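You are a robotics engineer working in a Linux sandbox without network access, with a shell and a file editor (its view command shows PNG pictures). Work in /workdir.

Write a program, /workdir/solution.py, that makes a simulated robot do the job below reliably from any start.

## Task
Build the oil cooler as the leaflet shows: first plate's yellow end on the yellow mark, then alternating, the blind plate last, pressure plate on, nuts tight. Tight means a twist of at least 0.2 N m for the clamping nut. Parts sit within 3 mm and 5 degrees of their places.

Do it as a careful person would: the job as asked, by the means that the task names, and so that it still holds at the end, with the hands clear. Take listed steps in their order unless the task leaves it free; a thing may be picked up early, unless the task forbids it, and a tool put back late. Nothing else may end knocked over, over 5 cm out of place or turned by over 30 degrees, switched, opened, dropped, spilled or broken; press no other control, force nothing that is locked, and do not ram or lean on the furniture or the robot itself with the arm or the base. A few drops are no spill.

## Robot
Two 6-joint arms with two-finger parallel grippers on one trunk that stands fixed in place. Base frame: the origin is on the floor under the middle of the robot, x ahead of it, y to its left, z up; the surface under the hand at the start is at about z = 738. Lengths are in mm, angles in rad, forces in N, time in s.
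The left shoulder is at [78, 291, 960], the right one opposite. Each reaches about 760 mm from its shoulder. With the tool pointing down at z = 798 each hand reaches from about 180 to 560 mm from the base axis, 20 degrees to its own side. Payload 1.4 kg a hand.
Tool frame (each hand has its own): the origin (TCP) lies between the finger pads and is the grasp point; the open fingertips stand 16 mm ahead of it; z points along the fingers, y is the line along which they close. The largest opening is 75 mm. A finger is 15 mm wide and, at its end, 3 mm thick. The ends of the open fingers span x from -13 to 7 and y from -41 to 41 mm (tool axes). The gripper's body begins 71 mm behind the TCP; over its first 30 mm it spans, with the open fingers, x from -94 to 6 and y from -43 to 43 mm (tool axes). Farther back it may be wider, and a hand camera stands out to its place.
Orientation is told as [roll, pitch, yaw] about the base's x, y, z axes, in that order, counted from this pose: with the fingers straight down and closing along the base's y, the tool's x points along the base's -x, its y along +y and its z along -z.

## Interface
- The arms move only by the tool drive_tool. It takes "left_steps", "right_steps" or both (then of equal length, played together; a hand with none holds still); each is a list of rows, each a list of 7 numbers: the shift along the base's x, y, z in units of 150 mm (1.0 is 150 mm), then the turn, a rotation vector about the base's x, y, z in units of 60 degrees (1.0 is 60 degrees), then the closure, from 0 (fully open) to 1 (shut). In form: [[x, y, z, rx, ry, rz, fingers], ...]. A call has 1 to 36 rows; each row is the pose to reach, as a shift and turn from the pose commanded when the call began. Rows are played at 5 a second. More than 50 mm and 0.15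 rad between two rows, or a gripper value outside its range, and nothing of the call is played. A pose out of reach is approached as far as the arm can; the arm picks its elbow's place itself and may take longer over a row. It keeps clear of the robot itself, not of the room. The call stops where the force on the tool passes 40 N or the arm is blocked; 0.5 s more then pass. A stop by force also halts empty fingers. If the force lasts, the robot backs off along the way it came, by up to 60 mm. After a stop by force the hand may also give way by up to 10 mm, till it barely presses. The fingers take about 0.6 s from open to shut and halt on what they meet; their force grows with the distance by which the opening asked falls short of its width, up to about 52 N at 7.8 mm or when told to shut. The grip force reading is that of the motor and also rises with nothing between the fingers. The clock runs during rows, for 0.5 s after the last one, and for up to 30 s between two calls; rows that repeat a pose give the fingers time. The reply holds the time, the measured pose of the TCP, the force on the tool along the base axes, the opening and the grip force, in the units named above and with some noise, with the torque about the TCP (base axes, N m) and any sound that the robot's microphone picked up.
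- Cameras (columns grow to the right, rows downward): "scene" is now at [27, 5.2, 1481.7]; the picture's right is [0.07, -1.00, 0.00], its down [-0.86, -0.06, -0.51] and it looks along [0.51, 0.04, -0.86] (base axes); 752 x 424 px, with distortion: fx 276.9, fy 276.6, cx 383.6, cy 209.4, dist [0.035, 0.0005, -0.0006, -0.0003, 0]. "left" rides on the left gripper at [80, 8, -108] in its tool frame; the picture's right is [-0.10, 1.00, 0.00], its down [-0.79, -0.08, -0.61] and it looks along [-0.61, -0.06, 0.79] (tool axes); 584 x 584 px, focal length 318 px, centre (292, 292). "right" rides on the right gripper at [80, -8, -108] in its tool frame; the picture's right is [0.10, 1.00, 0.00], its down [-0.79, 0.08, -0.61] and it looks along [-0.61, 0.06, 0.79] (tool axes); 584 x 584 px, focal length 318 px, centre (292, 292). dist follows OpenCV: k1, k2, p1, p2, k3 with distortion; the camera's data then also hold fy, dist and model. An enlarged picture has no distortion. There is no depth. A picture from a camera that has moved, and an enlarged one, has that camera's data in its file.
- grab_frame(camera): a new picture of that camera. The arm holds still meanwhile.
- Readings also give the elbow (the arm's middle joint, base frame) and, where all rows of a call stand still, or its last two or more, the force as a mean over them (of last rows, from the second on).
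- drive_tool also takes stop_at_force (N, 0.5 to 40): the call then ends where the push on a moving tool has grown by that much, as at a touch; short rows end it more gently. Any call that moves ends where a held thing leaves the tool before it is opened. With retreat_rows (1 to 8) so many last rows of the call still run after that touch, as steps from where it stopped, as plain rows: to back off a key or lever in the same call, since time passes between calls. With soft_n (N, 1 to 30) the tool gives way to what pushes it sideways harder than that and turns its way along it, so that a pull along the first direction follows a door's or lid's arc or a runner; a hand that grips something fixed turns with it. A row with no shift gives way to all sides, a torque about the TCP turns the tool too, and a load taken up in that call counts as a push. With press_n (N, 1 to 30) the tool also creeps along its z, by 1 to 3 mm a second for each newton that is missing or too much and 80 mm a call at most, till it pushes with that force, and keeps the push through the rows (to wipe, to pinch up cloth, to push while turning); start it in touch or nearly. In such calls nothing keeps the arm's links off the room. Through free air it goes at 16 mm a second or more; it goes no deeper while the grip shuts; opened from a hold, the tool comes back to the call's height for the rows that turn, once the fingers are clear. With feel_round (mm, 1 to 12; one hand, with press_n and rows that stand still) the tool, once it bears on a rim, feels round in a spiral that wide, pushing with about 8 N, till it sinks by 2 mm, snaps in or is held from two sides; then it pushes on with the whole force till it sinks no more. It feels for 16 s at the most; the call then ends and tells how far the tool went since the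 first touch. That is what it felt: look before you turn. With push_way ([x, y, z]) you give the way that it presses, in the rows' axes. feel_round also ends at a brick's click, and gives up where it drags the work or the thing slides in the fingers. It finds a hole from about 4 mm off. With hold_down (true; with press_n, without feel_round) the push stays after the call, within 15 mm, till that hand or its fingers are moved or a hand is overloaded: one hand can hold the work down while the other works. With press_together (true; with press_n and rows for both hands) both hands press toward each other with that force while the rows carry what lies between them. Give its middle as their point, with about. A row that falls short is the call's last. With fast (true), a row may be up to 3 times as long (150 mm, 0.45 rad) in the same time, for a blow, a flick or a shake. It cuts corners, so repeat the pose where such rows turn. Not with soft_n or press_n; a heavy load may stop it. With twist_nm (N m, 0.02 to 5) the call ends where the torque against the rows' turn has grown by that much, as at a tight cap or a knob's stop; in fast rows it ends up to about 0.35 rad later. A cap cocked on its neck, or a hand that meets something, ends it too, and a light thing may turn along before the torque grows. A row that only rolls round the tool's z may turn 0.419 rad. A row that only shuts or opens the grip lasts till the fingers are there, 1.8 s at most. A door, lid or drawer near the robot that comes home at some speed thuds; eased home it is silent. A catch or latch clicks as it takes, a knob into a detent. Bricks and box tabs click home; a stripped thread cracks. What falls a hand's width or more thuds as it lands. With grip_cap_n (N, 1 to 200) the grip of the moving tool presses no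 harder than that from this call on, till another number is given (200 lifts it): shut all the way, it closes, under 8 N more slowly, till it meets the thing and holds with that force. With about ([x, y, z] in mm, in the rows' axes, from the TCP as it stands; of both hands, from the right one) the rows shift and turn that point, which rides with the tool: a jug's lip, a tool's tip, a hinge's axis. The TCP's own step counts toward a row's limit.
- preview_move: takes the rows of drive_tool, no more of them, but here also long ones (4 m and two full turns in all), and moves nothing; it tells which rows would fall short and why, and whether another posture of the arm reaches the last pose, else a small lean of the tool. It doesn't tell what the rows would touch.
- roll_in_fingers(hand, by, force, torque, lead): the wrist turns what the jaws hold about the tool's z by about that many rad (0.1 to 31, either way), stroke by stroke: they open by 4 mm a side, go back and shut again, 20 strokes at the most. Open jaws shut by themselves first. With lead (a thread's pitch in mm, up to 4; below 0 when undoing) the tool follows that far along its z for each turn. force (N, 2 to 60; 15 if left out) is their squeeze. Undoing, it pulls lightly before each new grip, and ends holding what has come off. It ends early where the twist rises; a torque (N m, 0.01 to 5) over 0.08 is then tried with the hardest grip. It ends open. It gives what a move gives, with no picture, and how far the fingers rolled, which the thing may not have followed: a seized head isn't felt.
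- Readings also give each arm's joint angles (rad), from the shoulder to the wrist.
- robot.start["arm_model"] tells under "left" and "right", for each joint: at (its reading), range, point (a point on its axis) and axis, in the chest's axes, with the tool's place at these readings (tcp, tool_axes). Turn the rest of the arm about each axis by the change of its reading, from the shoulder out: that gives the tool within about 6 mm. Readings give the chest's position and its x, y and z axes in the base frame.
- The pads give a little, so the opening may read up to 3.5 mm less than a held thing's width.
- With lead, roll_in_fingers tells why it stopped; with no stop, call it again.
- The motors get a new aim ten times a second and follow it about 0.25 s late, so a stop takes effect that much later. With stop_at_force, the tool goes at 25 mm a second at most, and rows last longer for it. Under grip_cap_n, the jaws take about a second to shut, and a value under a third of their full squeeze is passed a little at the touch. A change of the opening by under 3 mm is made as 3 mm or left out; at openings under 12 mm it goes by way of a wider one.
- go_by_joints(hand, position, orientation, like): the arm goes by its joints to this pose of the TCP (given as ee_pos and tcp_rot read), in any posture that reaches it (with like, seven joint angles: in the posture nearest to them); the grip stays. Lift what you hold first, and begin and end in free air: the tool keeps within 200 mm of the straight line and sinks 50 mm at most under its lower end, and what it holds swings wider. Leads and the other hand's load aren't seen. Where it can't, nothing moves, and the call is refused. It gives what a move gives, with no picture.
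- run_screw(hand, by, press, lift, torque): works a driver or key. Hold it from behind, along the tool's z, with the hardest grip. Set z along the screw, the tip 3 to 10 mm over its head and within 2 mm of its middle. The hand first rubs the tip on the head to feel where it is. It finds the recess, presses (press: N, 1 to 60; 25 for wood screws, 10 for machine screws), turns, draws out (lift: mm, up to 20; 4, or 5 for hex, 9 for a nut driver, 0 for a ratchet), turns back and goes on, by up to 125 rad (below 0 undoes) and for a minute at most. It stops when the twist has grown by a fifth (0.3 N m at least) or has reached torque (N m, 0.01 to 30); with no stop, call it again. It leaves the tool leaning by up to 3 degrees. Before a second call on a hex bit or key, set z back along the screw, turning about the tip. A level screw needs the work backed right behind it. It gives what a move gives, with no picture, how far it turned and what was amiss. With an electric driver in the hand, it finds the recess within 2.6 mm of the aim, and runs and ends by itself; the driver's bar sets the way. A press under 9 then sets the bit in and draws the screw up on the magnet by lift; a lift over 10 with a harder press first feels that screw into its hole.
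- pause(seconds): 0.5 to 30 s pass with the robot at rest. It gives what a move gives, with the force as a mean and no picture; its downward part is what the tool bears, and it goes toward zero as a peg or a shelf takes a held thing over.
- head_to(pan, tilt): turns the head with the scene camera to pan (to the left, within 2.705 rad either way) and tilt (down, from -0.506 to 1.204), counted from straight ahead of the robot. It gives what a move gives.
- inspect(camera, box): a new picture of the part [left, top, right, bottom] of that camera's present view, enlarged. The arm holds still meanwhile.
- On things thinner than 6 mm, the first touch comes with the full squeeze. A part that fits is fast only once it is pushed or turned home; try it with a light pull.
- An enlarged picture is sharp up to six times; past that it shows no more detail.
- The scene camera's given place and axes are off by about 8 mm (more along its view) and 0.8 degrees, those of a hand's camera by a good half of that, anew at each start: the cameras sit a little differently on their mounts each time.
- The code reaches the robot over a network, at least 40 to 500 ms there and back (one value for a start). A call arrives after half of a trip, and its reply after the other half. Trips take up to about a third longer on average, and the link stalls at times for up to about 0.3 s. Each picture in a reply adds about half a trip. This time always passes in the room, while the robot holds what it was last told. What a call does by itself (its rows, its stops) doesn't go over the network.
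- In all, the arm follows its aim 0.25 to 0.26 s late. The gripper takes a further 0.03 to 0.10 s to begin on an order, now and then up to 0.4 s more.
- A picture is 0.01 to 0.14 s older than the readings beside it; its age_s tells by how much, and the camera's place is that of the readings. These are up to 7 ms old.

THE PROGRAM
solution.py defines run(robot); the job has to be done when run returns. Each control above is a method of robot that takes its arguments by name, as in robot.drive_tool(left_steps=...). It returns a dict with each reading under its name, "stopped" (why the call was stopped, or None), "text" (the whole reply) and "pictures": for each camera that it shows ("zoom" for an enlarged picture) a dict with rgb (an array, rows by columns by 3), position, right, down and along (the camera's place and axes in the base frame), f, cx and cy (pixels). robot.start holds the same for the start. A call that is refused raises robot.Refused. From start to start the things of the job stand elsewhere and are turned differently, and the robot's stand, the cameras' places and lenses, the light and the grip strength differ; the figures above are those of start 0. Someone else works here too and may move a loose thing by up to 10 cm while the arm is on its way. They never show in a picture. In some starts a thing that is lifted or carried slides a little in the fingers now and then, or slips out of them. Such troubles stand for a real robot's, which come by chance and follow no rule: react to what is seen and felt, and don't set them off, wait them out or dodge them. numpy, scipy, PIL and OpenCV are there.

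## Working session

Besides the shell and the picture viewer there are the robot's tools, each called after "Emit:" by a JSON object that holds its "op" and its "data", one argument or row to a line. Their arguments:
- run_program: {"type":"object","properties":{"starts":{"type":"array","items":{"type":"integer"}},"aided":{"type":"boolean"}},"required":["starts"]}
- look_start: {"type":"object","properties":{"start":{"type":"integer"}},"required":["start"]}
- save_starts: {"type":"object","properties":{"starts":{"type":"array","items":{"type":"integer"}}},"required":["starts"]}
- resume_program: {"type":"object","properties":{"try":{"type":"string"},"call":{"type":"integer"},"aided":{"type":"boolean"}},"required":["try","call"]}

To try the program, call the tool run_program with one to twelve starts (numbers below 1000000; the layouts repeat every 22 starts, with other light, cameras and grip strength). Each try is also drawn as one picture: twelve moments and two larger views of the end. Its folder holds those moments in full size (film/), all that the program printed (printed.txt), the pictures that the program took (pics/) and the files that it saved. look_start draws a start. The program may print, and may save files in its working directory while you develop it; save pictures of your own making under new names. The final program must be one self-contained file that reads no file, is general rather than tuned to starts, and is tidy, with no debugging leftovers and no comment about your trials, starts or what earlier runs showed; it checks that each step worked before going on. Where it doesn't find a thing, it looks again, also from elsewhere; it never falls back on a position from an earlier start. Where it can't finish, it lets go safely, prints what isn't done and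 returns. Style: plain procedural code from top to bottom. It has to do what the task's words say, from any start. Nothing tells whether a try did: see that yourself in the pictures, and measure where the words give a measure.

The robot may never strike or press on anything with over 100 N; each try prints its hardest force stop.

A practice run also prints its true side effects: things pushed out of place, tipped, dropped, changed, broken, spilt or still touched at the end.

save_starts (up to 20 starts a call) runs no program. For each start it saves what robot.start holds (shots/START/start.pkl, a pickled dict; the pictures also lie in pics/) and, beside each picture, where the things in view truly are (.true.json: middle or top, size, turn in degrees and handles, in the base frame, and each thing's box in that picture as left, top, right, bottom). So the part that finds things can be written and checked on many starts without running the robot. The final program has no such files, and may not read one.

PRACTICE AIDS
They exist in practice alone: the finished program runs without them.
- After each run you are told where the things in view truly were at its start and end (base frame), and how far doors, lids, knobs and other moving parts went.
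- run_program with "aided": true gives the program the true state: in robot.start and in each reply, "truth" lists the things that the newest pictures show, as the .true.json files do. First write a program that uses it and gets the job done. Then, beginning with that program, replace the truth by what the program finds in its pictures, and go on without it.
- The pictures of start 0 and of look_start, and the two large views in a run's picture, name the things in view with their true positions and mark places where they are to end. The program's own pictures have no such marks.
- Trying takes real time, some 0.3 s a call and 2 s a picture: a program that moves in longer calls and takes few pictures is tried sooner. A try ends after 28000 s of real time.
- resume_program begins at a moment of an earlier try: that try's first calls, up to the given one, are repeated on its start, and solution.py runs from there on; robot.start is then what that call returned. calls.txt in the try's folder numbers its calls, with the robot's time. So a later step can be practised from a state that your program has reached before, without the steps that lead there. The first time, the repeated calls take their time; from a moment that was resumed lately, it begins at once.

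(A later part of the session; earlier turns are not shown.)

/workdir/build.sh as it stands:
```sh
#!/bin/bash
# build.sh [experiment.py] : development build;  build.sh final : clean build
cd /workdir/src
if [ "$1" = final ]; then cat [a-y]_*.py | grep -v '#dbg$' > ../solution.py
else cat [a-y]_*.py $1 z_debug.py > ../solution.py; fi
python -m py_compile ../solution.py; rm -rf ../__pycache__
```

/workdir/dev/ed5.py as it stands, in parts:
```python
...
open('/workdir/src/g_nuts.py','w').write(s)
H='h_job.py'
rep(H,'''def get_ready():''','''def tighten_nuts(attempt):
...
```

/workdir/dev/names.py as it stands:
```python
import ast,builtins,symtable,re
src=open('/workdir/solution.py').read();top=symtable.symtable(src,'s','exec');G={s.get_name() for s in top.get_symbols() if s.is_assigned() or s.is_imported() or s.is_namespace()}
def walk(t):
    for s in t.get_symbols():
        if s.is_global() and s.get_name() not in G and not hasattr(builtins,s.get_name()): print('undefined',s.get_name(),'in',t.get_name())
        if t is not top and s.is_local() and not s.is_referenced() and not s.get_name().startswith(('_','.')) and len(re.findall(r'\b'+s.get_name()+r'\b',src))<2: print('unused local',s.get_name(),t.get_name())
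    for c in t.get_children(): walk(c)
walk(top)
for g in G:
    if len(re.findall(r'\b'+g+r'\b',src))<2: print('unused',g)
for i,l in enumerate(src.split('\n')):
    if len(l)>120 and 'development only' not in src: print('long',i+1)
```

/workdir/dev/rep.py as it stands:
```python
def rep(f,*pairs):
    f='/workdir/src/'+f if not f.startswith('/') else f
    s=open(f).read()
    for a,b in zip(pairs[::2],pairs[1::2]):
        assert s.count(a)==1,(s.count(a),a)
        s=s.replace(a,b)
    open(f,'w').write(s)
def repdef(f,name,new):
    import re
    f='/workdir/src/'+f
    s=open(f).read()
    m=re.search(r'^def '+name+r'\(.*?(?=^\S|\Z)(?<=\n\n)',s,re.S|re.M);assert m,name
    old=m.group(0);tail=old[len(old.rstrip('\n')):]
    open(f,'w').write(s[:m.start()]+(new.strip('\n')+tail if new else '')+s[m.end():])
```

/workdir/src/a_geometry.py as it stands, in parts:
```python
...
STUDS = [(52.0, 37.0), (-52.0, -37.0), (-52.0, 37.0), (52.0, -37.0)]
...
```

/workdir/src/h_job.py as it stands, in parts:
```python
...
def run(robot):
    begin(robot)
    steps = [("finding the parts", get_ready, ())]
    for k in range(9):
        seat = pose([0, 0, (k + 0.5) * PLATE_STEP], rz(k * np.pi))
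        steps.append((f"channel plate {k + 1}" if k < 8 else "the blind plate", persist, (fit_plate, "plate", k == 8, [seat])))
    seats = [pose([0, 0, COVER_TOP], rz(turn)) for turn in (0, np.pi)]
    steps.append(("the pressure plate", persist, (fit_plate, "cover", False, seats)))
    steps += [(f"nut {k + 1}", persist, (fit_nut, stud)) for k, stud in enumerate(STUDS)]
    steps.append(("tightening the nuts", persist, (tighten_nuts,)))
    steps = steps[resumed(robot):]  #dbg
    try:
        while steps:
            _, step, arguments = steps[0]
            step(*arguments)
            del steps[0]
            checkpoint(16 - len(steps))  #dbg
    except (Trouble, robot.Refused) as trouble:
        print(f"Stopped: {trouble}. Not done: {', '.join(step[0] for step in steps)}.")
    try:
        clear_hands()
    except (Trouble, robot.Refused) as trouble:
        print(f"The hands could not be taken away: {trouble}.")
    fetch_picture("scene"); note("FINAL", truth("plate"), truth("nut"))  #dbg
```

View /workdir/dev/a.png

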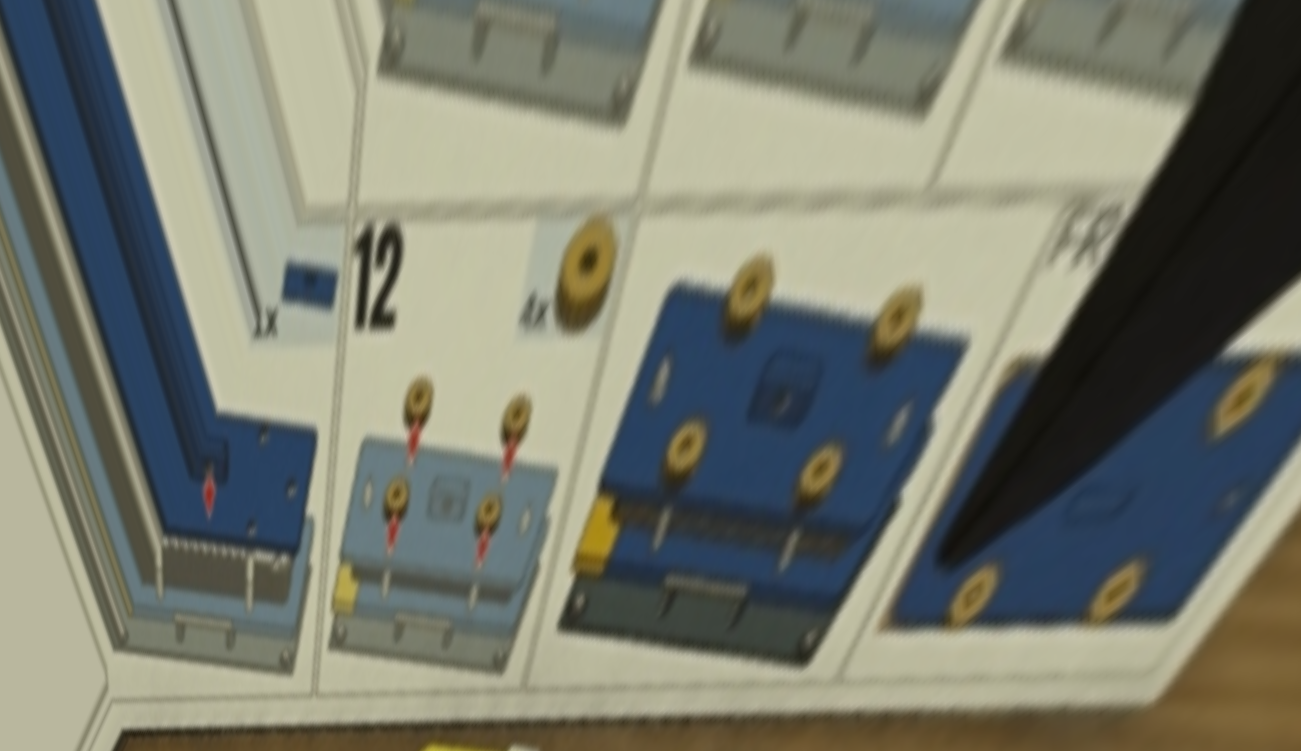

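```bash
cd /workdir/dev && python - <<'EOF'
from rep import *
rep('h_job.py','''    steps += [(f"nut {k + 1}", persist, (fit_nut, stud)) for k, stud in enumerate(STUDS)]''',
'''    back_first = sorted(STUDS, key=lambda stud: stud[1])
    steps += [(f"nut {k + 1}", persist, (fit_nut, stud)) for k, stud in enumerate(back_first)]''')
EOF
cd .. && ./build.sh && python dev/names.py
```

```text
(no output)
```

Emit:
{"op": "run_program", "data": {
  "starts": [44,23,24,69,13,36,15,38,39,40,41],
  "aided": true
}}

```text
start 44: the program ran to its end; ended at 1619 s after 950 calls; force stops 0; side effects: none; picture: runs/033_start44/film.png
truly, at the start (base frame, mm): channel plate middle [369.0, 332.0, 753.0], turned -91.0 degrees; channel plate middle [457.0, 331.0, 753.0], turned -91.0 degrees; channel plate middle [545.0, 330.0, 753.0], turned -91.0 degrees; channel plate middle [633.0, 328.0, 753.0], turned -91.0 degrees; channel plate middle [344.0, -184.0, 753.0], turned -87.0 degrees; channel plate middle [432.0, -180.0, 753.0], turned -87.0 degrees; channel plate middle [519.0, -176.0, 753.0], turned -87.0 degrees; channel plate middle [607.0, -172.0, 753.0], turned -87.0 degrees; blind plate middle [615.0, 84.0, 753.0], turned -89.0 degrees; pressure plate middle [360.0, 57.0, 754.0], turned -89.0 degrees; clamping nut middle [455.0, 468.0, 745.0], turned -85.0 degrees; clamping nut middle [505.0, 474.0, 745.0], turned -92.0 degrees; clamping nut middle [509.0, -356.0, 745.0], turned -89.0 degrees; clamping nut middle [584.0, -313.0, 745.0], turned -110.0 degrees; distance tube middle [452.0, -403.0, 820.0], turned -90.0 degrees; drive shaft middle [453.0, -461.0, 824.0], turned -90.0 degrees
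truly, at the end (base frame, mm): channel plate middle [507.0, 77.0, 799.0], turned -90.0 degrees; channel plate middle [507.0, 77.0, 791.0], turned -90.0 degrees; channel plate middle [506.0, 77.0, 795.0], turned 90.0 degrees; channel plate middle [507.0, 78.0, 807.0], turned -90.0 degrees; channel plate middle [506.0, 77.0, 811.0], turned 90.0 degrees; channel plate middle [507.0, 77.0, 803.0], turned 90.0 degrees; channel plate middle [507.0, 76.0, 815.0], turned -90.0 degrees; pressure plate middle [506.0, 77.0, 842.0], turned -90.0 degrees; clamping nut middle [544.0, 25.0, 841.0], turned -165.0 degrees; clamping nut middle [543.0, 129.0, 841.0], turned -156.0 degrees; clamping nut middle [470.0, 25.0, 841.0], turned -83.0 degrees; clamping nut middle [469.0, 129.0, 841.0], turned -125.0 degrees; retaining cap middle [356.0, -549.0, 745.0], turned -90.0 degrees; filter candle middle [426.0, -601.0, 809.0], turned -90.0 degrees; distance tube middle [453.0, -519.0, 820.0], turned -90.0 degrees; drive shaft middle [453.0, -461.0, 824.0], turned -90.0 degrees

start 23: the program ran to its end; ended at 1822 s after 1090 calls; force stops 0; side effects: none; picture: runs/033_start23/film.png
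truly, at the start (base frame, mm): channel plate middle [407.0, 267.0, 760.0], turned -94.0 degrees; channel plate middle [495.0, 260.0, 760.0], turned -94.0 degrees; channel plate middle [583.0, 253.0, 760.0], turned -94.0 degrees; channel plate middle [670.0, 246.0, 760.0], turned -94.0 degrees; channel plate middle [364.0, -228.0, 760.0], turned -91.0 degrees; channel plate middle [452.0, -231.0, 760.0], turned -91.0 degrees; channel plate middle [540.0, -233.0, 760.0], turned -91.0 degrees; channel plate middle [628.0, -235.0, 760.0], turned -91.0 degrees; blind plate middle [652.0, -27.0, 760.0], turned -94.0 degrees; pressure plate middle [403.0, 3.0, 761.0], turned -86.0 degrees; clamping nut middle [428.0, 442.0, 752.0], turned 93.0 degrees; clamping nut middle [612.0, 384.0, 752.0], turned -79.0 degrees; clamping nut middle [425.0, -384.0, 752.0], turned -110.0 degrees; clamping nut middle [527.0, -369.0, 752.0], turned -82.0 degrees; distance tube middle [459.0, -458.0, 826.0], turned -92.0 degrees; drive shaft middle [457.0, -516.0, 831.0], turned -92.0 degrees
truly, at the end (base frame, mm): channel plate middle [535.0, 18.0, 802.0], turned 88.0 degrees; channel plate middle [535.0, 18.0, 798.0], turned -92.0 degrees; channel plate middle [536.0, 19.0, 814.0], turned -92.0 degrees; channel plate middle [535.0, 18.0, 818.0], turned 88.0 degrees; channel plate middle [535.0, 19.0, 810.0], turned 88.0 degrees; channel plate middle [535.0, 19.0, 806.0], turned -92.0 degrees; channel plate middle [536.0, 18.0, 822.0], turned -92.0 degrees; pressure plate middle [534.0, 18.0, 849.0], turned -92.0 degrees; clamping nut middle [500.0, 72.0, 848.0], turned 4.0 degrees; clamping nut middle [574.0, 69.0, 848.0], turned -155.0 degrees; clamping nut middle [496.0,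 -32.0, 848.0], turned -136.0 degrees; clamping nut middle [570.0, -35.0, 848.0], turned -74.0 degrees; retaining cap middle [357.0, -600.0, 752.0], turned -92.0 degrees; distance tube middle [455.0, -574.0, 826.0], turned -92.0 degrees; drive shaft middle [457.0, -516.0, 831.0], turned -92.0 degrees; filter candle middle [424.0, -655.0, 816.0], turned -92.0 degrees
Looking again: the left arm was stopped: stopped in row 7 (left hand): the held thing left the tool; the commanded pose is now the measured one.

start 24: the program ran to its end; ended at 2003 s after 1035 calls; force stops 0; side effects: none; picture: runs/033_start24/film.png
truly, at the start (base frame, mm): channel plate middle [374.0, 325.0, 760.0], turned -88.0 degrees; channel plate middle [462.0, 327.0, 760.0], turned -88.0 degrees; channel plate middle [550.0, 330.0, 760.0], turned -88.0 degrees; channel plate middle [638.0, 332.0, 760.0], turned -88.0 degrees; channel plate middle [393.0, -157.0, 760.0], turned -80.0 degrees; channel plate middle [480.0, -141.0, 760.0], turned -80.0 degrees; channel plate middle [566.0, -125.0, 760.0], turned -80.0 degrees; channel plate middle [653.0, -109.0, 760.0], turned -80.0 degrees; blind plate middle [647.0, 119.0, 760.0], turned -80.0 degrees; pressure plate middle [376.0, 81.0, 761.0], turned -85.0 degrees; clamping nut middle [433.0, 477.0, 752.0], turned 38.0 degrees; clamping nut middle [494.0, 499.0, 752.0], turned -89.0 degrees; clamping nut middle [414.0, -295.0, 752.0], turned -110.0 degrees; clamping nut middle [525.0, -319.0, 752.0], turned -86.0 degrees; distance tube middle [518.0, -377.0, 826.0], turned -85.0 degrees; drive shaft middle [523.0, -435.0, 831.0], turned -85.0 degrees
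truly, at the end (base frame, mm): channel plate middle [532.0, 104.0, 806.0], turned -85.0 degrees; channel plate middle [533.0, 104.0, 802.0], turned 95.0 degrees; channel plate middle [532.0, 104.0, 798.0], turned -85.0 degrees; pressure plate middle [532.0, 104.0, 849.0], turned -85.0 degrees; clamping nut middle [574.0, 56.0, 848.0], turned -42.0 degrees; clamping nut middle [565.0, 160.0, 848.0], turned -155.0 degrees; clamping nut middle [491.0, 153.0, 848.0], turned -71.0 degrees; clamping nut middle [500.0, 50.0, 848.0], turned -6.0 degrees; retaining cap middle [435.0, -531.0, 752.0], turned -85.0 degrees; bronze bush middle [440.0, -661.0, 759.0], turned -85.0 degrees; filter candle middle [508.0, -577.0, 816.0], turned -85.0 degrees; distance tube middle [529.0, -493.0, 826.0], turned -85.0 degrees; filter candle middle [513.0, -633.0, 816.0], turned -85.0 degrees; drive shaft middle [523.0, -435.0, 831.0], turned -85.0 degrees; distance tube middle [518.0, -377.0, 826.0], turned -85.0 degrees; filter candle middle [564.0, -572.0, 816.0], turned -85.0 degrees
Looking again: the left arm was stopped: stopped in row 4 (left hand): the held thing left the tool; the commanded pose is now the measured one.
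Looking again: the fingers did not close on the plate.
Looking again: the plate has left the fingers.

start 69: the program ran to its end; ended at 1503 s after 982 calls; force stops 0; side effects: none; picture: runs/033_start69/film.png
truly, at the start (base frame, mm): channel plate middle [303.0, 372.0, 755.0], turned -85.0 degrees; channel plate middle [391.0, 380.0, 755.0], turned -85.0 degrees; channel plate middle [479.0, 387.0, 755.0], turned -85.0 degrees; channel plate middle [567.0, 394.0, 755.0], turned -85.0 degrees; channel plate middle [354.0, -138.0, 755.0], turned -85.0 degrees; channel plate middle [442.0, -130.0, 755.0], turned -85.0 degrees; channel plate middle [529.0, -122.0, 755.0], turned -85.0 degrees; channel plate middle [617.0, -114.0, 755.0], turned -85.0 degrees; blind plate middle [592.0, 168.0, 755.0], turned -84.0 degrees; pressure plate middle [340.0, 140.0, 756.0], turned -86.0 degrees; clamping nut middle [390.0, 506.0, 747.0], turned -86.0 degrees; clamping nut middle [531.0, 533.0, 747.0], turned -83.0 degrees; clamping nut middle [551.0, -292.0, 747.0], turned -116.0 degrees; clamping nut middle [648.0, -261.0, 747.0], turned -104.0 degrees; distance tube middle [487.0, -349.0, 821.0], turned -84.0 degrees; drive shaft middle [494.0, -407.0, 825.0], turned -84.0 degrees
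truly, at the end (base frame, mm): channel plate middle [490.0, 133.0, 796.0], turned 96.0 degrees; channel plate middle [490.0, 133.0, 793.0], turned -84.0 degrees; pressure plate middle [492.0, 133.0, 843.0], turned -84.0 degrees; clamping nut middle [534.0, 86.0, 842.0], turned -173.0 degrees; clamping nut middle [522.0, 189.0, 842.0], turned -168.0 degrees; clamping nut middle [460.0, 78.0, 842.0], turned 180.0 degrees; clamping nut middle [449.0, 181.0, 842.0], turned -138.0 degrees; retaining cap middle [407.0, -505.0, 746.0], turned -84.0 degrees; bronze bush middle [415.0, -635.0, 753.0], turned -84.0 degrees; filter candle middle [481.0, -549.0, 810.0], turned -84.0 degrees; filter candle middle [487.0, -604.0, 810.0], turned -84.0 degrees; distance tube middle [500.0, -464.0, 821.0], turned -84.0 degrees; drive shaft middle [494.0, -407.0, 825.0], turned -84.0 degrees; plate rest middle [435.0, 383.0, 746.0], turned -85.0 degrees; distance tube middle [487.0, -349.0, 821.0], turned -84.0 degrees; filter candle middle [537.0, -543.0, 810.0], turned -84.0 degrees
Looking again: the right arm was stopped: stopped in row 4 (right hand): the held thing left the tool; the commanded pose is now the measured one.
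Looking again: the left arm was stopped: stopped in row 6 (left hand): the held thing left the tool; the commanded pose is now the measured one.

start 13: the program ran to its end; ended at 1410 s after 895 calls; force stops 0; side effects: none; picture: runs/033_start13/film.png
truly, at the start (base frame, mm): channel plate middle [364.0, 284.0, 752.0], turned -87.0 degrees; channel plate middle [452.0, 290.0, 752.0], turned -87.0 degrees; channel plate middle [540.0, 295.0, 752.0], turned -87.0 degrees; channel plate middle [628.0, 300.0, 752.0], turned -87.0 degrees; channel plate middle [339.0, -192.0, 752.0], turned -83.0 degrees; channel plate middle [427.0, -181.0, 752.0], turned -83.0 degrees; channel plate middle [514.0, -171.0, 752.0], turned -83.0 degrees; channel plate middle [601.0, -161.0, 752.0], turned -83.0 degrees; blind plate middle [637.0, 84.0, 752.0], turned -87.0 degrees; pressure plate middle [357.0, 59.0, 753.0], turned -90.0 degrees; clamping nut middle [372.0, 455.0, 744.0], turned -64.0 degrees; clamping nut middle [555.0, 449.0, 744.0], turned -64.0 degrees; clamping nut middle [438.0, -324.0, 744.0], turned -84.0 degrees; clamping nut middle [537.0, -325.0, 744.0], turned 18.0 degrees; distance tube middle [434.0, -409.0, 818.0], turned -91.0 degrees; drive shaft middle [433.0, -467.0, 822.0], turned -91.0 degrees
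truly, at the end (base frame, mm): channel plate middle [497.0, 70.0, 798.0], turned -91.0 degrees; channel plate middle [495.0, 69.0, 790.0], turned -91.0 degrees; channel plate middle [497.0, 69.0, 794.0], turned 89.0 degrees; channel plate middle [496.0, 68.0, 806.0], turned -90.0 degrees; channel plate middle [497.0, 68.0, 802.0], turned 89.0 degrees; channel plate middle [495.0, 69.0, 810.0], turned 89.0 degrees; channel plate middle [495.0, 70.0, 814.0], turned -90.0 degrees; pressure plate middle [496.0, 68.0, 840.0], turned -91.0 degrees; clamping nut middle [534.0, 121.0, 840.0], turned -150.0 degrees; clamping nut middle [532.0, 17.0, 840.0], turned -147.0 degrees; clamping nut middle [458.0, 17.0, 839.0], turned -121.0 degrees; clamping nut middle [460.0, 121.0, 839.0], turned -2.0 degrees; retaining cap middle [335.0, -554.0, 743.0], turned -91.0 degrees; filter candle middle [404.0, -607.0, 807.0], turned -91.0 degrees; distance tube middle [433.0, -525.0, 818.0], turned -91.0 degrees; drive shaft middle [433.0, -467.0, 822.0], turned -91.0 degrees

start 36: the program ran to its end; ended at 1732 s after 992 calls; force stops 0; side effects: none; picture: runs/033_start36/film.png
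truly, at the start (base frame, mm): channel plate middle [363.0, 327.0, 762.0], turned -94.0 degrees; channel plate middle [451.0, 322.0, 762.0], turned -94.0 degrees; channel plate middle [539.0, 316.0, 762.0], turned -94.0 degrees; channel plate middle [626.0, 310.0, 762.0], turned -94.0 degrees; channel plate middle [351.0, -163.0, 762.0], turned -92.0 degrees; channel plate middle [439.0, -165.0, 762.0], turned -92.0 degrees; channel plate middle [527.0, -167.0, 762.0], turned -92.0 degrees; channel plate middle [615.0, -170.0, 762.0], turned -92.0 degrees; blind plate middle [627.0, 99.0, 762.0], turned -84.0 degrees; pressure plate middle [372.0, 89.0, 763.0], turned -85.0 degrees; clamping nut middle [375.0, 456.0, 754.0], turned -104.0 degrees; clamping nut middle [664.0, 460.0, 754.0], turned -101.0 degrees; clamping nut middle [349.0, -310.0, 754.0], turned 154.0 degrees; clamping nut middle [556.0, -343.0, 754.0], turned -86.0 degrees; distance tube middle [465.0, -395.0, 828.0], turned -89.0 degrees; drive shaft middle [465.0, -453.0, 832.0], turned -89.0 degrees
truly, at the end (base frame, mm): channel plate middle [515.0, 85.0, 812.0], turned 91.0 degrees; channel plate middle [516.0, 85.0, 804.0], turned 91.0 degrees; channel plate middle [516.0, 86.0, 800.0], turned -89.0 degrees; channel plate middle [516.0, 85.0, 808.0], turned -90.0 degrees; channel plate middle [517.0, 85.0, 816.0], turned -89.0 degrees; pressure plate middle [516.0, 84.0, 850.0], turned -89.0 degrees; clamping nut middle [554.0, 33.0, 849.0], turned 160.0 degrees; clamping nut middle [552.0, 137.0, 849.0], turned -154.0 degrees; clamping nut middle [478.0, 136.0, 849.0], turned -171.0 degrees; clamping nut middle [480.0, 32.0, 849.0], turned -95.0 degrees; retaining cap middle [369.0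, -542.0, 753.0], turned -89.0 degrees; filter candle middle [439.0, -593.0, 817.0], turned -89.0 degrees; distance tube middle [466.0, -511.0, 828.0], turned -89.0 degrees; bronze bush middle [365.0, -672.0, 760.0], turned -89.0 degrees; filter candle middle [440.0, -649.0, 817.0], turned -89.0 degrees; drive shaft middle [465.0, -453.0, 832.0], turned -89.0 degrees

start 15: the program ran to its end; ended at 1570 s after 995 calls; force stops 0; side effects: none; picture: runs/033_start15/film.png
truly, at the start (base frame, mm): channel plate middle [353.0, 291.0, 746.0], turned -92.0 degrees; channel plate middle [441.0, 288.0, 746.0], turned -92.0 degrees; channel plate middle [529.0, 286.0, 746.0], turned -92.0 degrees; channel plate middle [617.0, 283.0, 746.0], turned -92.0 degrees; channel plate middle [333.0, -206.0, 746.0], turned -90.0 degrees; channel plate middle [421.0, -206.0, 746.0], turned -90.0 degrees; channel plate middle [509.0, -206.0, 746.0], turned -90.0 degrees; channel plate middle [597.0, -206.0, 746.0], turned -90.0 degrees; blind plate middle [614.0, 73.0, 746.0], turned -83.0 degrees; pressure plate middle [361.0, 65.0, 747.0], turned -89.0 degrees; clamping nut middle [359.0, 418.0, 738.0], turned -73.0 degrees; clamping nut middle [524.0, 415.0, 738.0], turned -101.0 degrees; clamping nut middle [449.0, -363.0, 738.0], turned -108.0 degrees; plate rest middle [465.0, -206.0, 737.0], turned -90.0 degrees; plate rest middle [485.0, 287.0, 737.0], turned -92.0 degrees; distance tube middle [424.0, -433.0, 812.0], turned -92.0 degrees
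truly, at the end (base frame, mm): channel plate middle [495.0, 44.0, 792.0], turned -92.0 degrees; channel plate middle [494.0, 44.0, 788.0], turned 88.0 degrees; channel plate middle [494.0, 43.0, 784.0], turned -92.0 degrees; channel plate middle [494.0, 43.0, 808.0], turned -92.0 degrees; channel plate middle [495.0, 44.0, 800.0], turned -92.0 degrees; channel plate middle [496.0, 43.0, 796.0], turned 88.0 degrees; pressure plate middle [494.0, 43.0, 835.0], turned -91.0 degrees; clamping nut middle [533.0, 95.0, 834.0], turned -158.0 degrees; clamping nut middle [530.0, -9.0, 834.0], turned -179.0 degrees; clamping nut middle [459.0, 97.0, 834.0], turned -107.0 degrees; clamping nut middle [456.0, -7.0, 834.0], turned -88.0 degrees; distance tube middle [421.0, -549.0, 812.0], turned -92.0 degrees; filter candle middle [391.0, -631.0, 802.0], turned -92.0 degrees; retaining cap middle [323.0, -577.0, 738.0], turned -92.0 degrees; drive shaft middle [423.0, -491.0, 817.0], turned -92.0 degrees; distance tube middle [424.0, -433.0, 812.0], turned -92.0 degrees
Looking again: the right arm was stopped: stopped in row 4 (right hand): the held thing left the tool; the commanded pose is now the measured one.

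start 38: the program ran to its end; ended at 1566 s after 968 calls; force stops 0; side effects: none; picture: runs/033_start38/film.png
truly, at the start (base frame, mm): channel plate middle [345.0, 70.0, 760.0], turned -89.0 degrees; channel plate middle [433.0, 71.0, 760.0], turned -89.0 degrees; channel plate middle [521.0, 72.0, 760.0], turned -89.0 degrees; channel plate middle [609.0, 74.0, 760.0], turned -89.0 degrees; channel plate middle [346.0, -414.0, 760.0], turned -87.0 degrees; channel plate middle [433.0, -409.0, 760.0], turned -87.0 degrees; channel plate middle [521.0, -404.0, 760.0], turned -87.0 degrees; channel plate middle [609.0, -400.0, 760.0], turned -87.0 degrees; blind plate middle [610.0, -136.0, 760.0], turned -91.0 degrees; pressure plate middle [358.0, -175.0, 761.0], turned 111.0 degrees; clamping nut middle [431.0, 224.0, 752.0], turned -9.0 degrees; clamping nut middle [589.0, 229.0, 752.0], turned -70.0 degrees; clamping nut middle [372.0, -579.0, 752.0], turned -146.0 degrees; clamping nut middle [443.0, -545.0, 752.0], turned -74.0 degrees; plate rest middle [477.0, -407.0, 751.0], turned -87.0 degrees; scrap tray middle [531.0, 434.0, 759.0], turned -90.0 degrees
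truly, at the end (base frame, mm): channel plate middle [497.0, -160.0, 806.0], turned -89.0 degrees; channel plate middle [497.0, -160.0, 798.0], turned -89.0 degrees; channel plate middle [497.0, -161.0, 814.0], turned -90.0 degrees; channel plate middle [497.0, -161.0, 810.0], turned 91.0 degrees; channel plate middle [498.0, -161.0, 802.0], turned 90.0 degrees; channel plate middle [498.0, -162.0, 817.0], turned 91.0 degrees; pressure plate middle [497.0, -161.0, 848.0], turned 90.0 degrees; clamping nut middle [460.0, -109.0, 847.0], turned -136.0 degrees; clamping nut middle [461.0, -213.0, 847.0], turned -178.0 degrees; clamping nut middle [534.0, -109.0, 847.0], turned -96.0 degrees; clamping nut middle [535.0, -213.0, 847.0], turned -45.0 degrees; distance tube middle [444.0, -640.0, 826.0], turned -90.0 degrees; drive shaft middle [445.0, -698.0, 830.0], turned -90.0 degrees; wing nut middle [444.0, 599.0, 755.0], turned -90.0 degrees; distance tube middle [445.0, -756.0, 826.0], turned -90.0 degrees; shaft holder middle [445.0, -698.0, 772.0], turned -90.0 degrees

start 39: the program ran to its end; ended at 2330 s after 1150 calls; force stops 0; side effects: none; picture: runs/033_start39/film.png
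truly, at the start (base frame, mm): channel plate middle [335.0, 388.0, 749.0], turned -84.0 degrees; channel plate middle [423.0, 397.0, 749.0], turned -84.0 degrees; channel plate middle [510.0, 405.0, 749.0], turned -84.0 degrees; channel plate middle [598.0, 414.0, 749.0], turned -84.0 degrees; channel plate middle [350.0, -112.0, 749.0], turned -86.0 degrees; channel plate middle [438.0, -105.0, 749.0], turned -86.0 degrees; channel plate middle [525.0, -98.0, 749.0], turned -86.0 degrees; channel plate middle [613.0, -92.0, 749.0], turned -86.0 degrees; blind plate middle [619.0, 157.0, 749.0], turned -95.0 degrees; pressure plate middle [371.0, 125.0, 750.0], turned -90.0 degrees; clamping nut middle [345.0, 522.0, 741.0], turned 98.0 degrees; clamping nut middle [448.0, 542.0, 741.0], turned -54.0 degrees; clamping nut middle [396.0, -263.0, 741.0], turned -57.0 degrees; clamping nut middle [456.0, -249.0, 741.0], turned -87.0 degrees; plate rest middle [466.0, 401.0, 740.0], turned -84.0 degrees; plate rest middle [481.0, -102.0, 740.0], turned -86.0 degrees
truly, at the end (base frame, mm): channel plate middle [503.0, 153.0, 799.0], turned 92.0 degrees; channel plate middle [505.0, 154.0, 791.0], turned 92.0 degrees; channel plate middle [505.0, 153.0, 787.0], turned -88.0 degrees; channel plate middle [505.0, 154.0, 807.0], turned 92.0 degrees; channel plate middle [505.0, 153.0, 803.0], turned -88.0 degrees; channel plate middle [505.0, 152.0, 795.0], turned -88.0 degrees; pressure plate middle [505.0, 153.0, 838.0], turned -88.0 degrees; clamping nut middle [540.0, 206.0, 837.0], turned 163.0 degrees; clamping nut middle [543.0, 102.0, 837.0], turned 29.0 degrees; clamping nut middle [398.0, -102.0, 746.0], turned 16.0 degrees; clamping nut middle [466.0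, 204.0, 838.0], turned -167.0 degrees; bronze bush middle [368.0, -606.0, 748.0], turned -88.0 degrees; filter candle middle [440.0, -526.0, 805.0], turned -88.0 degrees; filter candle middle [442.0, -582.0, 805.0], turned -88.0 degrees; retaining cap middle [370.0, -476.0, 741.0], turned -88.0 degrees; distance tube middle [466.0, -443.0, 815.0], turned -88.0 degrees
Looking again: the left arm was stopped: stopped in row 4 (left hand): the held thing left the tool; the commanded pose is now the measured one.
Looking again: no nut was found that a hand can get at.
Looking again: no nut was found that a hand can get at.
Looking again: no nut was found that a hand can get at.
Looking again: no nut was found that a hand can get at.
Looking again: no nut was found that a hand can get at.
Looking again: no nut was found that a hand can get at.
Looking again: no nut was found that a hand can get at.
Looking again: no nut was found that a hand can get at.
Looking again: the nut is not where it was.
Looking again: no nut was found that a hand can get at.
Stopped: the step failed ten times. Not done: nut 4, tightening the nuts.

start 40: the program ran to its end; ended at 893 s after 556 calls; force stops 0; side effects: none; picture: runs/033_start40/film.png
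truly, at the start (base frame, mm): channel plate middle [398.0, 329.0, 763.0], turned -89.0 degrees; channel plate middle [486.0, 331.0, 763.0], turned -89.0 degrees; channel plate middle [574.0, 333.0, 763.0], turned -89.0 degrees; channel plate middle [662.0, 335.0, 763.0], turned -89.0 degrees; channel plate middle [372.0, -127.0, 763.0], turned -99.0 degrees; channel plate middle [459.0, -140.0, 763.0], turned -99.0 degrees; channel plate middle [546.0, -153.0, 763.0], turned -99.0 degrees; channel plate middle [633.0, -166.0, 763.0], turned -99.0 degrees; blind plate middle [657.0, 114.0, 763.0], turned -98.0 degrees; pressure plate middle [411.0, 101.0, 764.0], turned -87.0 degrees; clamping nut middle [383.0, 485.0, 755.0], turned -74.0 degrees; clamping nut middle [516.0, 467.0, 755.0], turned 13.0 degrees; clamping nut middle [385.0, -294.0, 755.0], turned -126.0 degrees; clamping nut middle [533.0, -303.0, 755.0], turned -110.0 degrees; drive shaft middle [458.0, -435.0, 833.0], turned -93.0 degrees; distance tube middle [461.0, -377.0, 829.0], turned -93.0 degrees
truly, at the end (base frame, mm): channel plate middle [540.0, 99.0, 805.0], turned 87.0 degrees; channel plate middle [541.0, 100.0, 801.0], turned -93.0 degrees; channel plate middle [541.0, 100.0, 813.0], turned 87.0 degrees; channel plate middle [541.0, 99.0, 829.0], turned 87.0 degrees; channel plate middle [540.0, 100.0, 809.0], turned -93.0 degrees; channel plate middle [540.0, 99.0, 817.0], turned -93.0 degrees; channel plate middle [541.0, 98.0, 821.0], turned 87.0 degrees; channel plate middle [541.0, 99.0, 825.0], turned -93.0 degrees; blind plate middle [471.0, 339.0, 763.0], turned -62.0 degrees; pressure plate middle [411.0, 101.0, 764.0], turned -87.0 degrees; clamping nut middle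 [383.0, 485.0, 755.0], turned -74.0 degrees; clamping nut middle [516.0, 467.0, 755.0], turned 13.0 degrees; clamping nut middle [385.0, -294.0, 755.0], turned -126.0 degrees; clamping nut middle [533.0, -303.0, 755.0], turned -110.0 degrees; retaining cap middle [357.0, -518.0, 754.0], turned -93.0 degrees; filter candle middle [423.0, -573.0, 818.0], turned -93.0 degrees
Looking again: the plate does not lie where this hand can take it.
Looking again: the left arm was stopped: stopped in row 15 (left hand): the held thing left the tool; the commanded pose is now the measured one.
Looking again: no plate was found that a hand can get at.
Looking again: no plate was found that a hand can get at.
Looking again: no plate was found that a hand can get at.
Looking again: no plate was found that a hand can get at.
Looking again: no plate was found that a hand can get at.
Looking again: no plate was found that a hand can get at.
Looking again: no plate was found that a hand can get at.
Looking again: no plate was found that a hand can get at.
Looking again: no plate was found that a hand can get at.
Stopped: the step failed ten times. Not done: the blind plate, the pressure plate, nut 1, nut 2, nut 3, nut 4, tightening the nuts.

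start 41: the program ran to its end; ended at 1791 s after 1036 calls; force stops 0; side effects: none; picture: runs/033_start41/film.png
truly, at the start (base frame, mm): channel plate middle [410.0, 390.0, 761.0], turned -100.0 degrees; channel plate middle [497.0, 375.0, 761.0], turned -100.0 degrees; channel plate middle [584.0, 360.0, 761.0], turned -100.0 degrees; channel plate middle [671.0, 346.0, 761.0], turned -100.0 degrees; channel plate middle [338.0, -91.0, 761.0], turned -98.0 degrees; channel plate middle [425.0, -103.0, 761.0], turned -98.0 degrees; channel plate middle [513.0, -115.0, 761.0], turned -98.0 degrees; channel plate middle [600.0, -126.0, 761.0], turned -98.0 degrees; blind plate middle [646.0, 139.0, 761.0], turned -96.0 degrees; pressure plate middle [387.0, 136.0, 762.0], turned -102.0 degrees; clamping nut middle [535.0, 505.0, 753.0], turned -28.0 degrees; clamping nut middle [637.0, 490.0, 753.0], turned -84.0 degrees; clamping nut middle [346.0, -263.0, 753.0], turned -65.0 degrees; clamping nut middle [522.0, -263.0, 753.0], turned -109.0 degrees; distance tube middle [404.0, -478.0, 827.0], turned -96.0 degrees; drive shaft middle [410.0, -420.0, 831.0], turned -96.0 degrees
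truly, at the end (base frame, mm): channel plate middle [526.0, 106.0, 811.0], turned 84.0 degrees; channel plate middle [524.0, 107.0, 803.0], turned 84.0 degrees; channel plate middle [525.0, 106.0, 807.0], turned -96.0 degrees; channel plate middle [526.0, 106.0, 799.0], turned -96.0 degrees; pressure plate middle [525.0, 106.0, 849.0], turned -96.0 degrees; clamping nut middle [556.0, 52.0, 848.0], turned -83.0 degrees; clamping nut middle [568.0, 155.0, 848.0], turned -145.0 degrees; clamping nut middle [494.0, 163.0, 848.0], turned -91.0 degrees; clamping nut middle [483.0, 60.0, 848.0], turned -130.0 degrees; filter candle middle [367.0, -556.0, 816.0], turned -96.0 degrees; filter candle middle [361.0, -612.0, 816.0], turned -96.0 degrees; retaining cap middle [304.0, -497.0, 752.0], turned -96.0 degrees; bronze bush middle [284.0, -626.0, 759.0], turned -96.0 degrees; distance tube middle [404.0, -478.0, 827.0], turned -96.0 degrees; filter candle middle [423.0, -563.0, 816.0], turned -96.0 degrees; drive shaft middle [410.0, -420.0, 831.0], turned -96.0 degrees
```

```bash
cd /workdir/dev && python m.py 033 | grep -v 'no nut was\|no plate was' | cut -c1-190
```

```text
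== 033_start13 ['[c895 p183 1638s] END 1410.00'] hovers 10 nut at 8 plans 16 downs 16 lying 44 gaps 12 sounds 0
   base 0.75(p63) 0.78(p87) 0.80(p78) | lying 0.81(p73) 0.83(p89) | held 0.74(p92) 0.79(p67) | seated 0.82(p85) | view 0.82(p20) | fingers 0.88(p5)
   base off [3.5 3.6 3.5 0.6 1.9 0.4] seat off [1.1 0.9 1.4 0.6 0.3 0.2] on pins moved [0.6, 0.1, 0.4, 0.4, 0.4, 0.7, 1.6, 0.6, 1.3, 0.1]
== 033_start15 ['[c995 p201 1792s] END 1569.30'] hovers 10 nut at 8 plans 17 downs 17 lying 46 gaps 12 sounds 0
   base 0.75(p105) 0.76(p63) 0.77(p97) | lying 0.83(p131) 0.85(p83) | held 0.77(p93) 0.80(p92) | seated 0.36(p79) | view 0.81(p11) | fingers 0.91(p15)
   base off [3.2 7.5 2.1 0.6 1.1 0.4] seat off [1.2 0.8 1.3 5.9 1.1 0.2] on pins moved [0.2, 0.3, 0.1, 0.3, 0.5, 0.2, 0.2, 0.3, 0.2, 0.6]
    [c165 p66 353s] TROUBLE the right arm was stopped: stopped in row 4 
== 033_start23 ['[c1090 p214 1978s] END 1821.50'] hovers 11 nut at 8 plans 18 downs 20 lying 52 gaps 12 sounds 1
   base 0.77(p77) 0.77(p85) 0.77(p113) | lying 0.80(p87) 0.81(p103) | held 0.71(p90) 0.73(p104) | seated 0.04(p59) | view 0.77(p22) | fingers 0.95(p13)
   base off [2.6 1.6 1.2 0.8 0.5 0.3] seat off [1.4 0.9 0.8 0.5 0.6 0.3] on pins moved [0.1, 1.2, 0.5, 2.2, 0.1, 0.4, 0.1, 1.3, 1.6, 6.6, 0.5]
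    [c82 p43 240s] TROUBLE the left arm was stopped: stopped in row 7 
== 033_start24 ['[c1035 p237 2174s] END 2002.30'] hovers 10 nut at 8 plans 21 downs 22 lying 56 gaps 12 sounds 0
   base 0.76(p108) 0.78(p88) 0.78(p96) | lying 0.83(p193) 0.85(p98) | held 0.78(p112) 0.79(p93) | seated 0.05(p58) | view 0.84(p6) | fingers 0.90(p5)
   base off [2.5 1.6 1.2 0.9 0.8 0.4] seat off [1.6 3.5 2.9 4.4 0.6 0.6] on pins moved [0.1, 0.5, 0.2, 0.5, 0.3, 0.1, 0.1, 0.3, 0.2, 0.9]
    [c76 p42 248s] TROUBLE the left arm was stopped: stopped in row 4 
    [c305 p116 642s] TROUBLE the fingers did not close on the plate 
    [c383 p142 768s] TROUBLE the plate has left the fingers 
== 033_start36 ['[c992 p191 1961s] END 1731.20'] hovers 10 nut at 8 plans 18 downs 18 lying 48 gaps 12 sounds 0
   base 0.78(p178) 0.80(p176) 0.82(p119) | lying 0.86(p49) 0.86(p79) | held 0.78(p132) 0.81(p100) | seated 0.82(p77) | view 0.85(p21) | fingers 0.93(p3)
   base off [1.8 1.6 1.1 0.7 0.7 0.4] seat off [1.4 0.9 0.9 0.7 0.6 0.4] on pins moved [0.2, 0.4, 0.3, 0.4, 0.1, 0.3, 0.3, 0.4, 0.3, 0.2]
== 033_start38 ['[c968 p199 1857s] END 1565.80'] hovers 10 nut at 8 plans 18 downs 18 lying 49 gaps 12 sounds 0
   base 0.68(p129) 0.77(p150) 0.79(p103) | lying 0.85(p181) 0.86(p81) | held 0.78(p52) 0.80(p51) | seated 0.84(p45) | view 0.83(p12) | fingers 0.89(p15)
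   base off [1.7 2.3 3.4 0.7 0.9 0.6] seat off [1.  0.7 1.  0.5 0.2 0.3] on pins moved [0.4, 0.1, 0.1, 0.1, 0.3, 0.1, 0.1, 0.5, 0.4, 0.2]
== 033_start39 ['[c1150 p571 3095s] END 2329.90'] hovers 10 nut at 6 plans 19 downs 18 lying 41 gaps 6 sounds 0
   base 0.80(p71) 0.81(p55) 0.82(p137) | lying 0.74(p203) 0.78(p202) | held 0.80(p43) 0.81(p45) | seated 0.85(p62) | view 0.80(p16) | fingers 0.90(p13)
   base off [3.  1.7 1.7 0.4 0.6 0.3] seat off [1.2 1.  0.8 0.4 0.7 0.3] on pins moved [0.2, 0.6, 0.2, 1.9, 0.2, 0.5, 0.1, 0.2, 0.4, 0.2]
    [c568 p160 984s] TROUBLE the left arm was stopped: stopped in row 4 
    [c1073 p506 2805s] TROUBLE the nut is not where it was 
== 033_start40 ['[c556 p247 1086s] END 893.40'] hovers 8 nut at 0 plans 13 downs 13 lying 26 gaps 0 sounds 0
   base 0.78(p64) 0.80(p56) 0.81(p107) | lying 0.84(p86) 0.88(p74) | held 0.79(p52) 0.79(p126) | seated 0.22(p101) | view 0.84(p6) | fingers 0.90(p13)
   base off [2.8 3.2 3.8 0.6 0.6 0.2] seat off [1.6 5.3 4.5 6.  1.2 0.4] on pins moved [0.3, 1.4, 0.2, 0.9, 0.0, 2.0, 0.1, 0.3]
    [c241 p91 460s] TROUBLE the plate does not lie where this hand can take it 
    [c372 p131 626s] TROUBLE the left arm was stopped: stopped in row 15 
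== 033_start41 ['[c1036 p204 1997s] END 1790.20'] hovers 10 nut at 8 plans 18 downs 19 lying 49 gaps 12 sounds 0
   base 0.76(p140) 0.77(p59) 0.77(p139) | lying 0.83(p142) 0.86(p43) | held 0.79(p86) 0.79(p120) | seated 0.78(p65) | view 0.79(p21) | fingers 0.93(p15)
   base off [9.  8.5 3.7 0.8 1.  1. ] seat off [1.4 0.9 0.8 0.6 0.6 0.3] on pins moved [0.1, 1.5, 0.1, 0.4, 0.5, 0.1, 0.4, 1.3, 0.3, 0.2]
== 033_start44 ['[c950 p183 1804s] END 1618.40'] hovers 10 nut at 8 plans 16 downs 16 lying 44 gaps 12 sounds 0
   base 0.76(p63) 0.78(p87) 0.79(p79) | lying 0.81(p73) 0.85(p57) | held 0.77(p66) 0.77(p91) | seated 0.84(p61) | view 0.83(p21) | fingers 0.92(p15)
   base off [2.1 1.  1.6 0.7 0.8 0.3] seat off [0.7 0.8 0.7 0.4 0.7 0.2] on pins moved [0.6, 0.4, 0.3, 0.3, 0.3, 0.2, 0.2, 0.1, 0.3, 0.3]
== 033_start69 ['[c982 p220 1758s] END 1502.40'] hovers 10 nut at 9 plans 20 downs 20 lying 54 gaps 12 sounds 1
   base 0.79(p174) 0.82(p70) 0.83(p71) | lying 0.89(p57) 0.90(p91) | held 0.83(p44) 0.83(p98) | seated 0.22(p151) | view 0.81(p22) | fingers 0.91(p15)
   base off [4.8 3.3 1.6 0.8 0.6 0.6] seat off [1.3 2.2 2.5 6.5 0.4 0.2] on pins moved [0.2, 0.1, 0.1, 0.1, 0.4, 0.2, 0.1, 0.1, 0.1, 0.2]
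    [c297 p104 520s] TROUBLE the right arm was stopped: stopped in row 4 
    [c422 p143 677s] TROUBLE the left arm was stopped: stopped in row 6 
```

```bash
cd /workdir/dev && grep -E 'PLAN|TROUBLE|SURVEY|lying' ../runs/033_start40/notes.txt | tail -32 | head -14 | sed -E 's/  +/ /g' | cut -c1-230; echo; grep -E 'PLAN|TROUBLE|SURVEY' ../runs/033_start39/notes.txt | tail -26 | head -8 | sed -E 's/  +/ /g' | cut -c1-230; grep sighting ../runs/033_start39/notes.txt | sed -E 's/  +/ /g' | grep -E 'sighting \[ ?(39|40)[0-9.]+ -(9[0-9]|10[0-9])\.' | head -8
```

```text
[c284 p109 524s] lying plate [-2.34 11.53 2.42 0.05 0.82 0.68] 0.90
[c287 p110 526s] lying plate [-2.34 0.69 1.03 0.06 0.23 -0.13] 0.89
[c303 p114 547s] PLAN plate [ 0. 0. 30.] [670.75 316.19 776.43 -0.16 0.01 88.95] left [-88.43 19.58 2.31 163.03 19.19 -5.73] [494.83 319.24 776.57 -0.11 0.04 88.93]
[c305 p115 550s] lying plate [ 0.07 -3.56 0.8 0.16 0.21 -0.11] 0.97
[c307 p116 551s] lying plate [ 0.97 0.42 1.89 -0.05 0.24 -0.08] 0.96
[c320 p118 565s] PLAN plate [ 0. 0. 30.] [494.83 319.24 776.57 -0.11 0.04 88.93] left [ -5.48 0. 6.06 180. 31. 180. ] 
[c329 p122 576s] lying plate [ 0.96 5.81 -1.17 0.33 -0.43 0.43] 0.96
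[c331 p123 577s] lying plate [-0.32 -0.6 -0.57 0.04 -0.12 -0.03] 0.91
[c347 p127 605s] PLAN plate [ 0. 0. 34.] [656.92 95.39 776.2 -0.14 0. 80.09] left [ 94.82 20.67 2.6 -157.69 -9.27 176.22] [494.83 319.24 776.57 -0.11 0.04 88.93]
[c349 p128 609s] lying plate [-1.41 -2.69 0.63 -0.02 -0.13 -0.12] 0.94
[c351 p129 610s] lying plate [ 1.48 -0.75 0.73 -0. -0.04 0.13] 0.94
[c362 p130 615s] lying plate [ 0.57 0.07 0.9 -0.08 -0.06 0.23] 0.94
[c372 p131 626s] TROUBLE the left arm was stopped: stopped in row 15 (left hand): the held thing left the tool; the commanded pose is now the measured one (((540.00, 99.00, 805.00), 87.00, 0), ((541.00, 100.00, 801.00), -93.00, 0)
[c383 p138 648s] SURVEY ((plate, (([591.2 85.3 778.36 7.83 -4. -98.25], False))), (cover, (([411.13 92.34 768.17 -0.13 0.04 90.47], False))), (nut, (([531.77 454.55 775.82 -0.11 0.11 -0. ], False), ([399.2 478.12 775.57 -0.13 0.13

[c568 p160 984s] TROUBLE the left arm was stopped: stopped in row 4 (left hand): the held thing left the tool; the commanded pose is now the measured one (((503.00, 153.00, 799.00), 92.00, 0), ((505.00, 154.00, 791.00), 92.00, 0),
[c600 p189 1090s] SURVEY ((plate, ()), (cover, ()), (nut, (([ 452.43 -249.58 749.72 0.05 0.06 -0.01], False), ([ 339.97 -287.48 734.85 179.89 -0.11 -179.99], False)))) ((-52.00, -37.00), (52.00, -37.00))
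[c600 p189 1091s] PLAN nut [52. 37. 60.] [ 452.43 -249.58 749.72 0.05 0.06 -0.01] right [ -6.18 3.57 1.07 180. 40. 150. ] 
[c695 p201 1266s] PLAN nut [-52. 37. 60.] [ 339.97 -287.48 734.85 179.89 -0.11 -179.99] right [ 4.36 4.36 -14.31 -0. -42.15 45.01] [ 389.91 -114.86 747.47 114.48 -42.3 -2.04]
[c743 p233 1395s] SURVEY ((plate, ()), (cover, ()), (nut, ())) ((52.00, 37.00), (-52.00, -37.00), (52.00, -37.00))
[c743 p233 1395s] TROUBLE no nut was found that a hand can get at (((503.00, 153.00, 799.00), 92.00, 0), ((505.00, 154.00, 791.00), 92.00, 0), ((505.00, 153.00, 787.00), -88.00, 0), ((505.00, 154.00, 807.00), 92.00, 0), ((505.00, 
[c784 p267 1558s] SURVEY ((plate, ()), (cover, ()), (nut, (([747.48 185.25 753.22 6.91 43.49 -0.47], False)))) ((52.00, 37.00), (-52.00, -37.00), (52.00, -37.00))
[c784 p267 1560s] TROUBLE no nut was found that a hand can get at (((503.00, 153.00, 799.00), 92.00, 0), ((505.00, 154.00, 791.00), 92.00, 0), ((505.00, 153.00, 787.00), -88.00, 0), ((505.00, 154.00, 807.00), 92.00, 0), ((505.00, 
[c742 p232 1391s] sighting [ 393. -102.78 735.28] [ 402.08 -110.92 751.77 -2.48 74.28 -80.78] 0.50
[c783 p266 1519s] sighting [ 393. -102.78 735.28] [ 391.12 -111.22 747.96 -72.55 89.56 -151.45] 0.53
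[c824 p300 1691s] sighting [ 393. -102.78 735.28] [ 384.92 -105.27 753.93 7. 24.45 178.07] 0.50
[c825 p301 1733s] sighting [ 391.74 -106.78 735.28] [ 384.59 -100.72 750.59 -3.15 74.82 104.85] 0.73
[c865 p334 1868s] sighting [ 393. -102.78 735.28] [ 391.1 -111.26 748.09 1.24 89.61 -77.06] 0.52
[c906 p368 2041s] sighting [ 393. -102.78 735.28] [ 390.94 -113.43 751.18 -0.47 73.9 -78.9 ] 0.61
[c907 p369 2085s] sighting [ 391.74 -106.78 735.28] [ 385.15 -101.26 749.79 3.11 78.87 110.84] 0.69
[c947 p402 2231s] sighting [ 393. -102.78 735.28] [ 402.07 -110.93 751.79 -2.4 74.36 -80.75] 0.50
```

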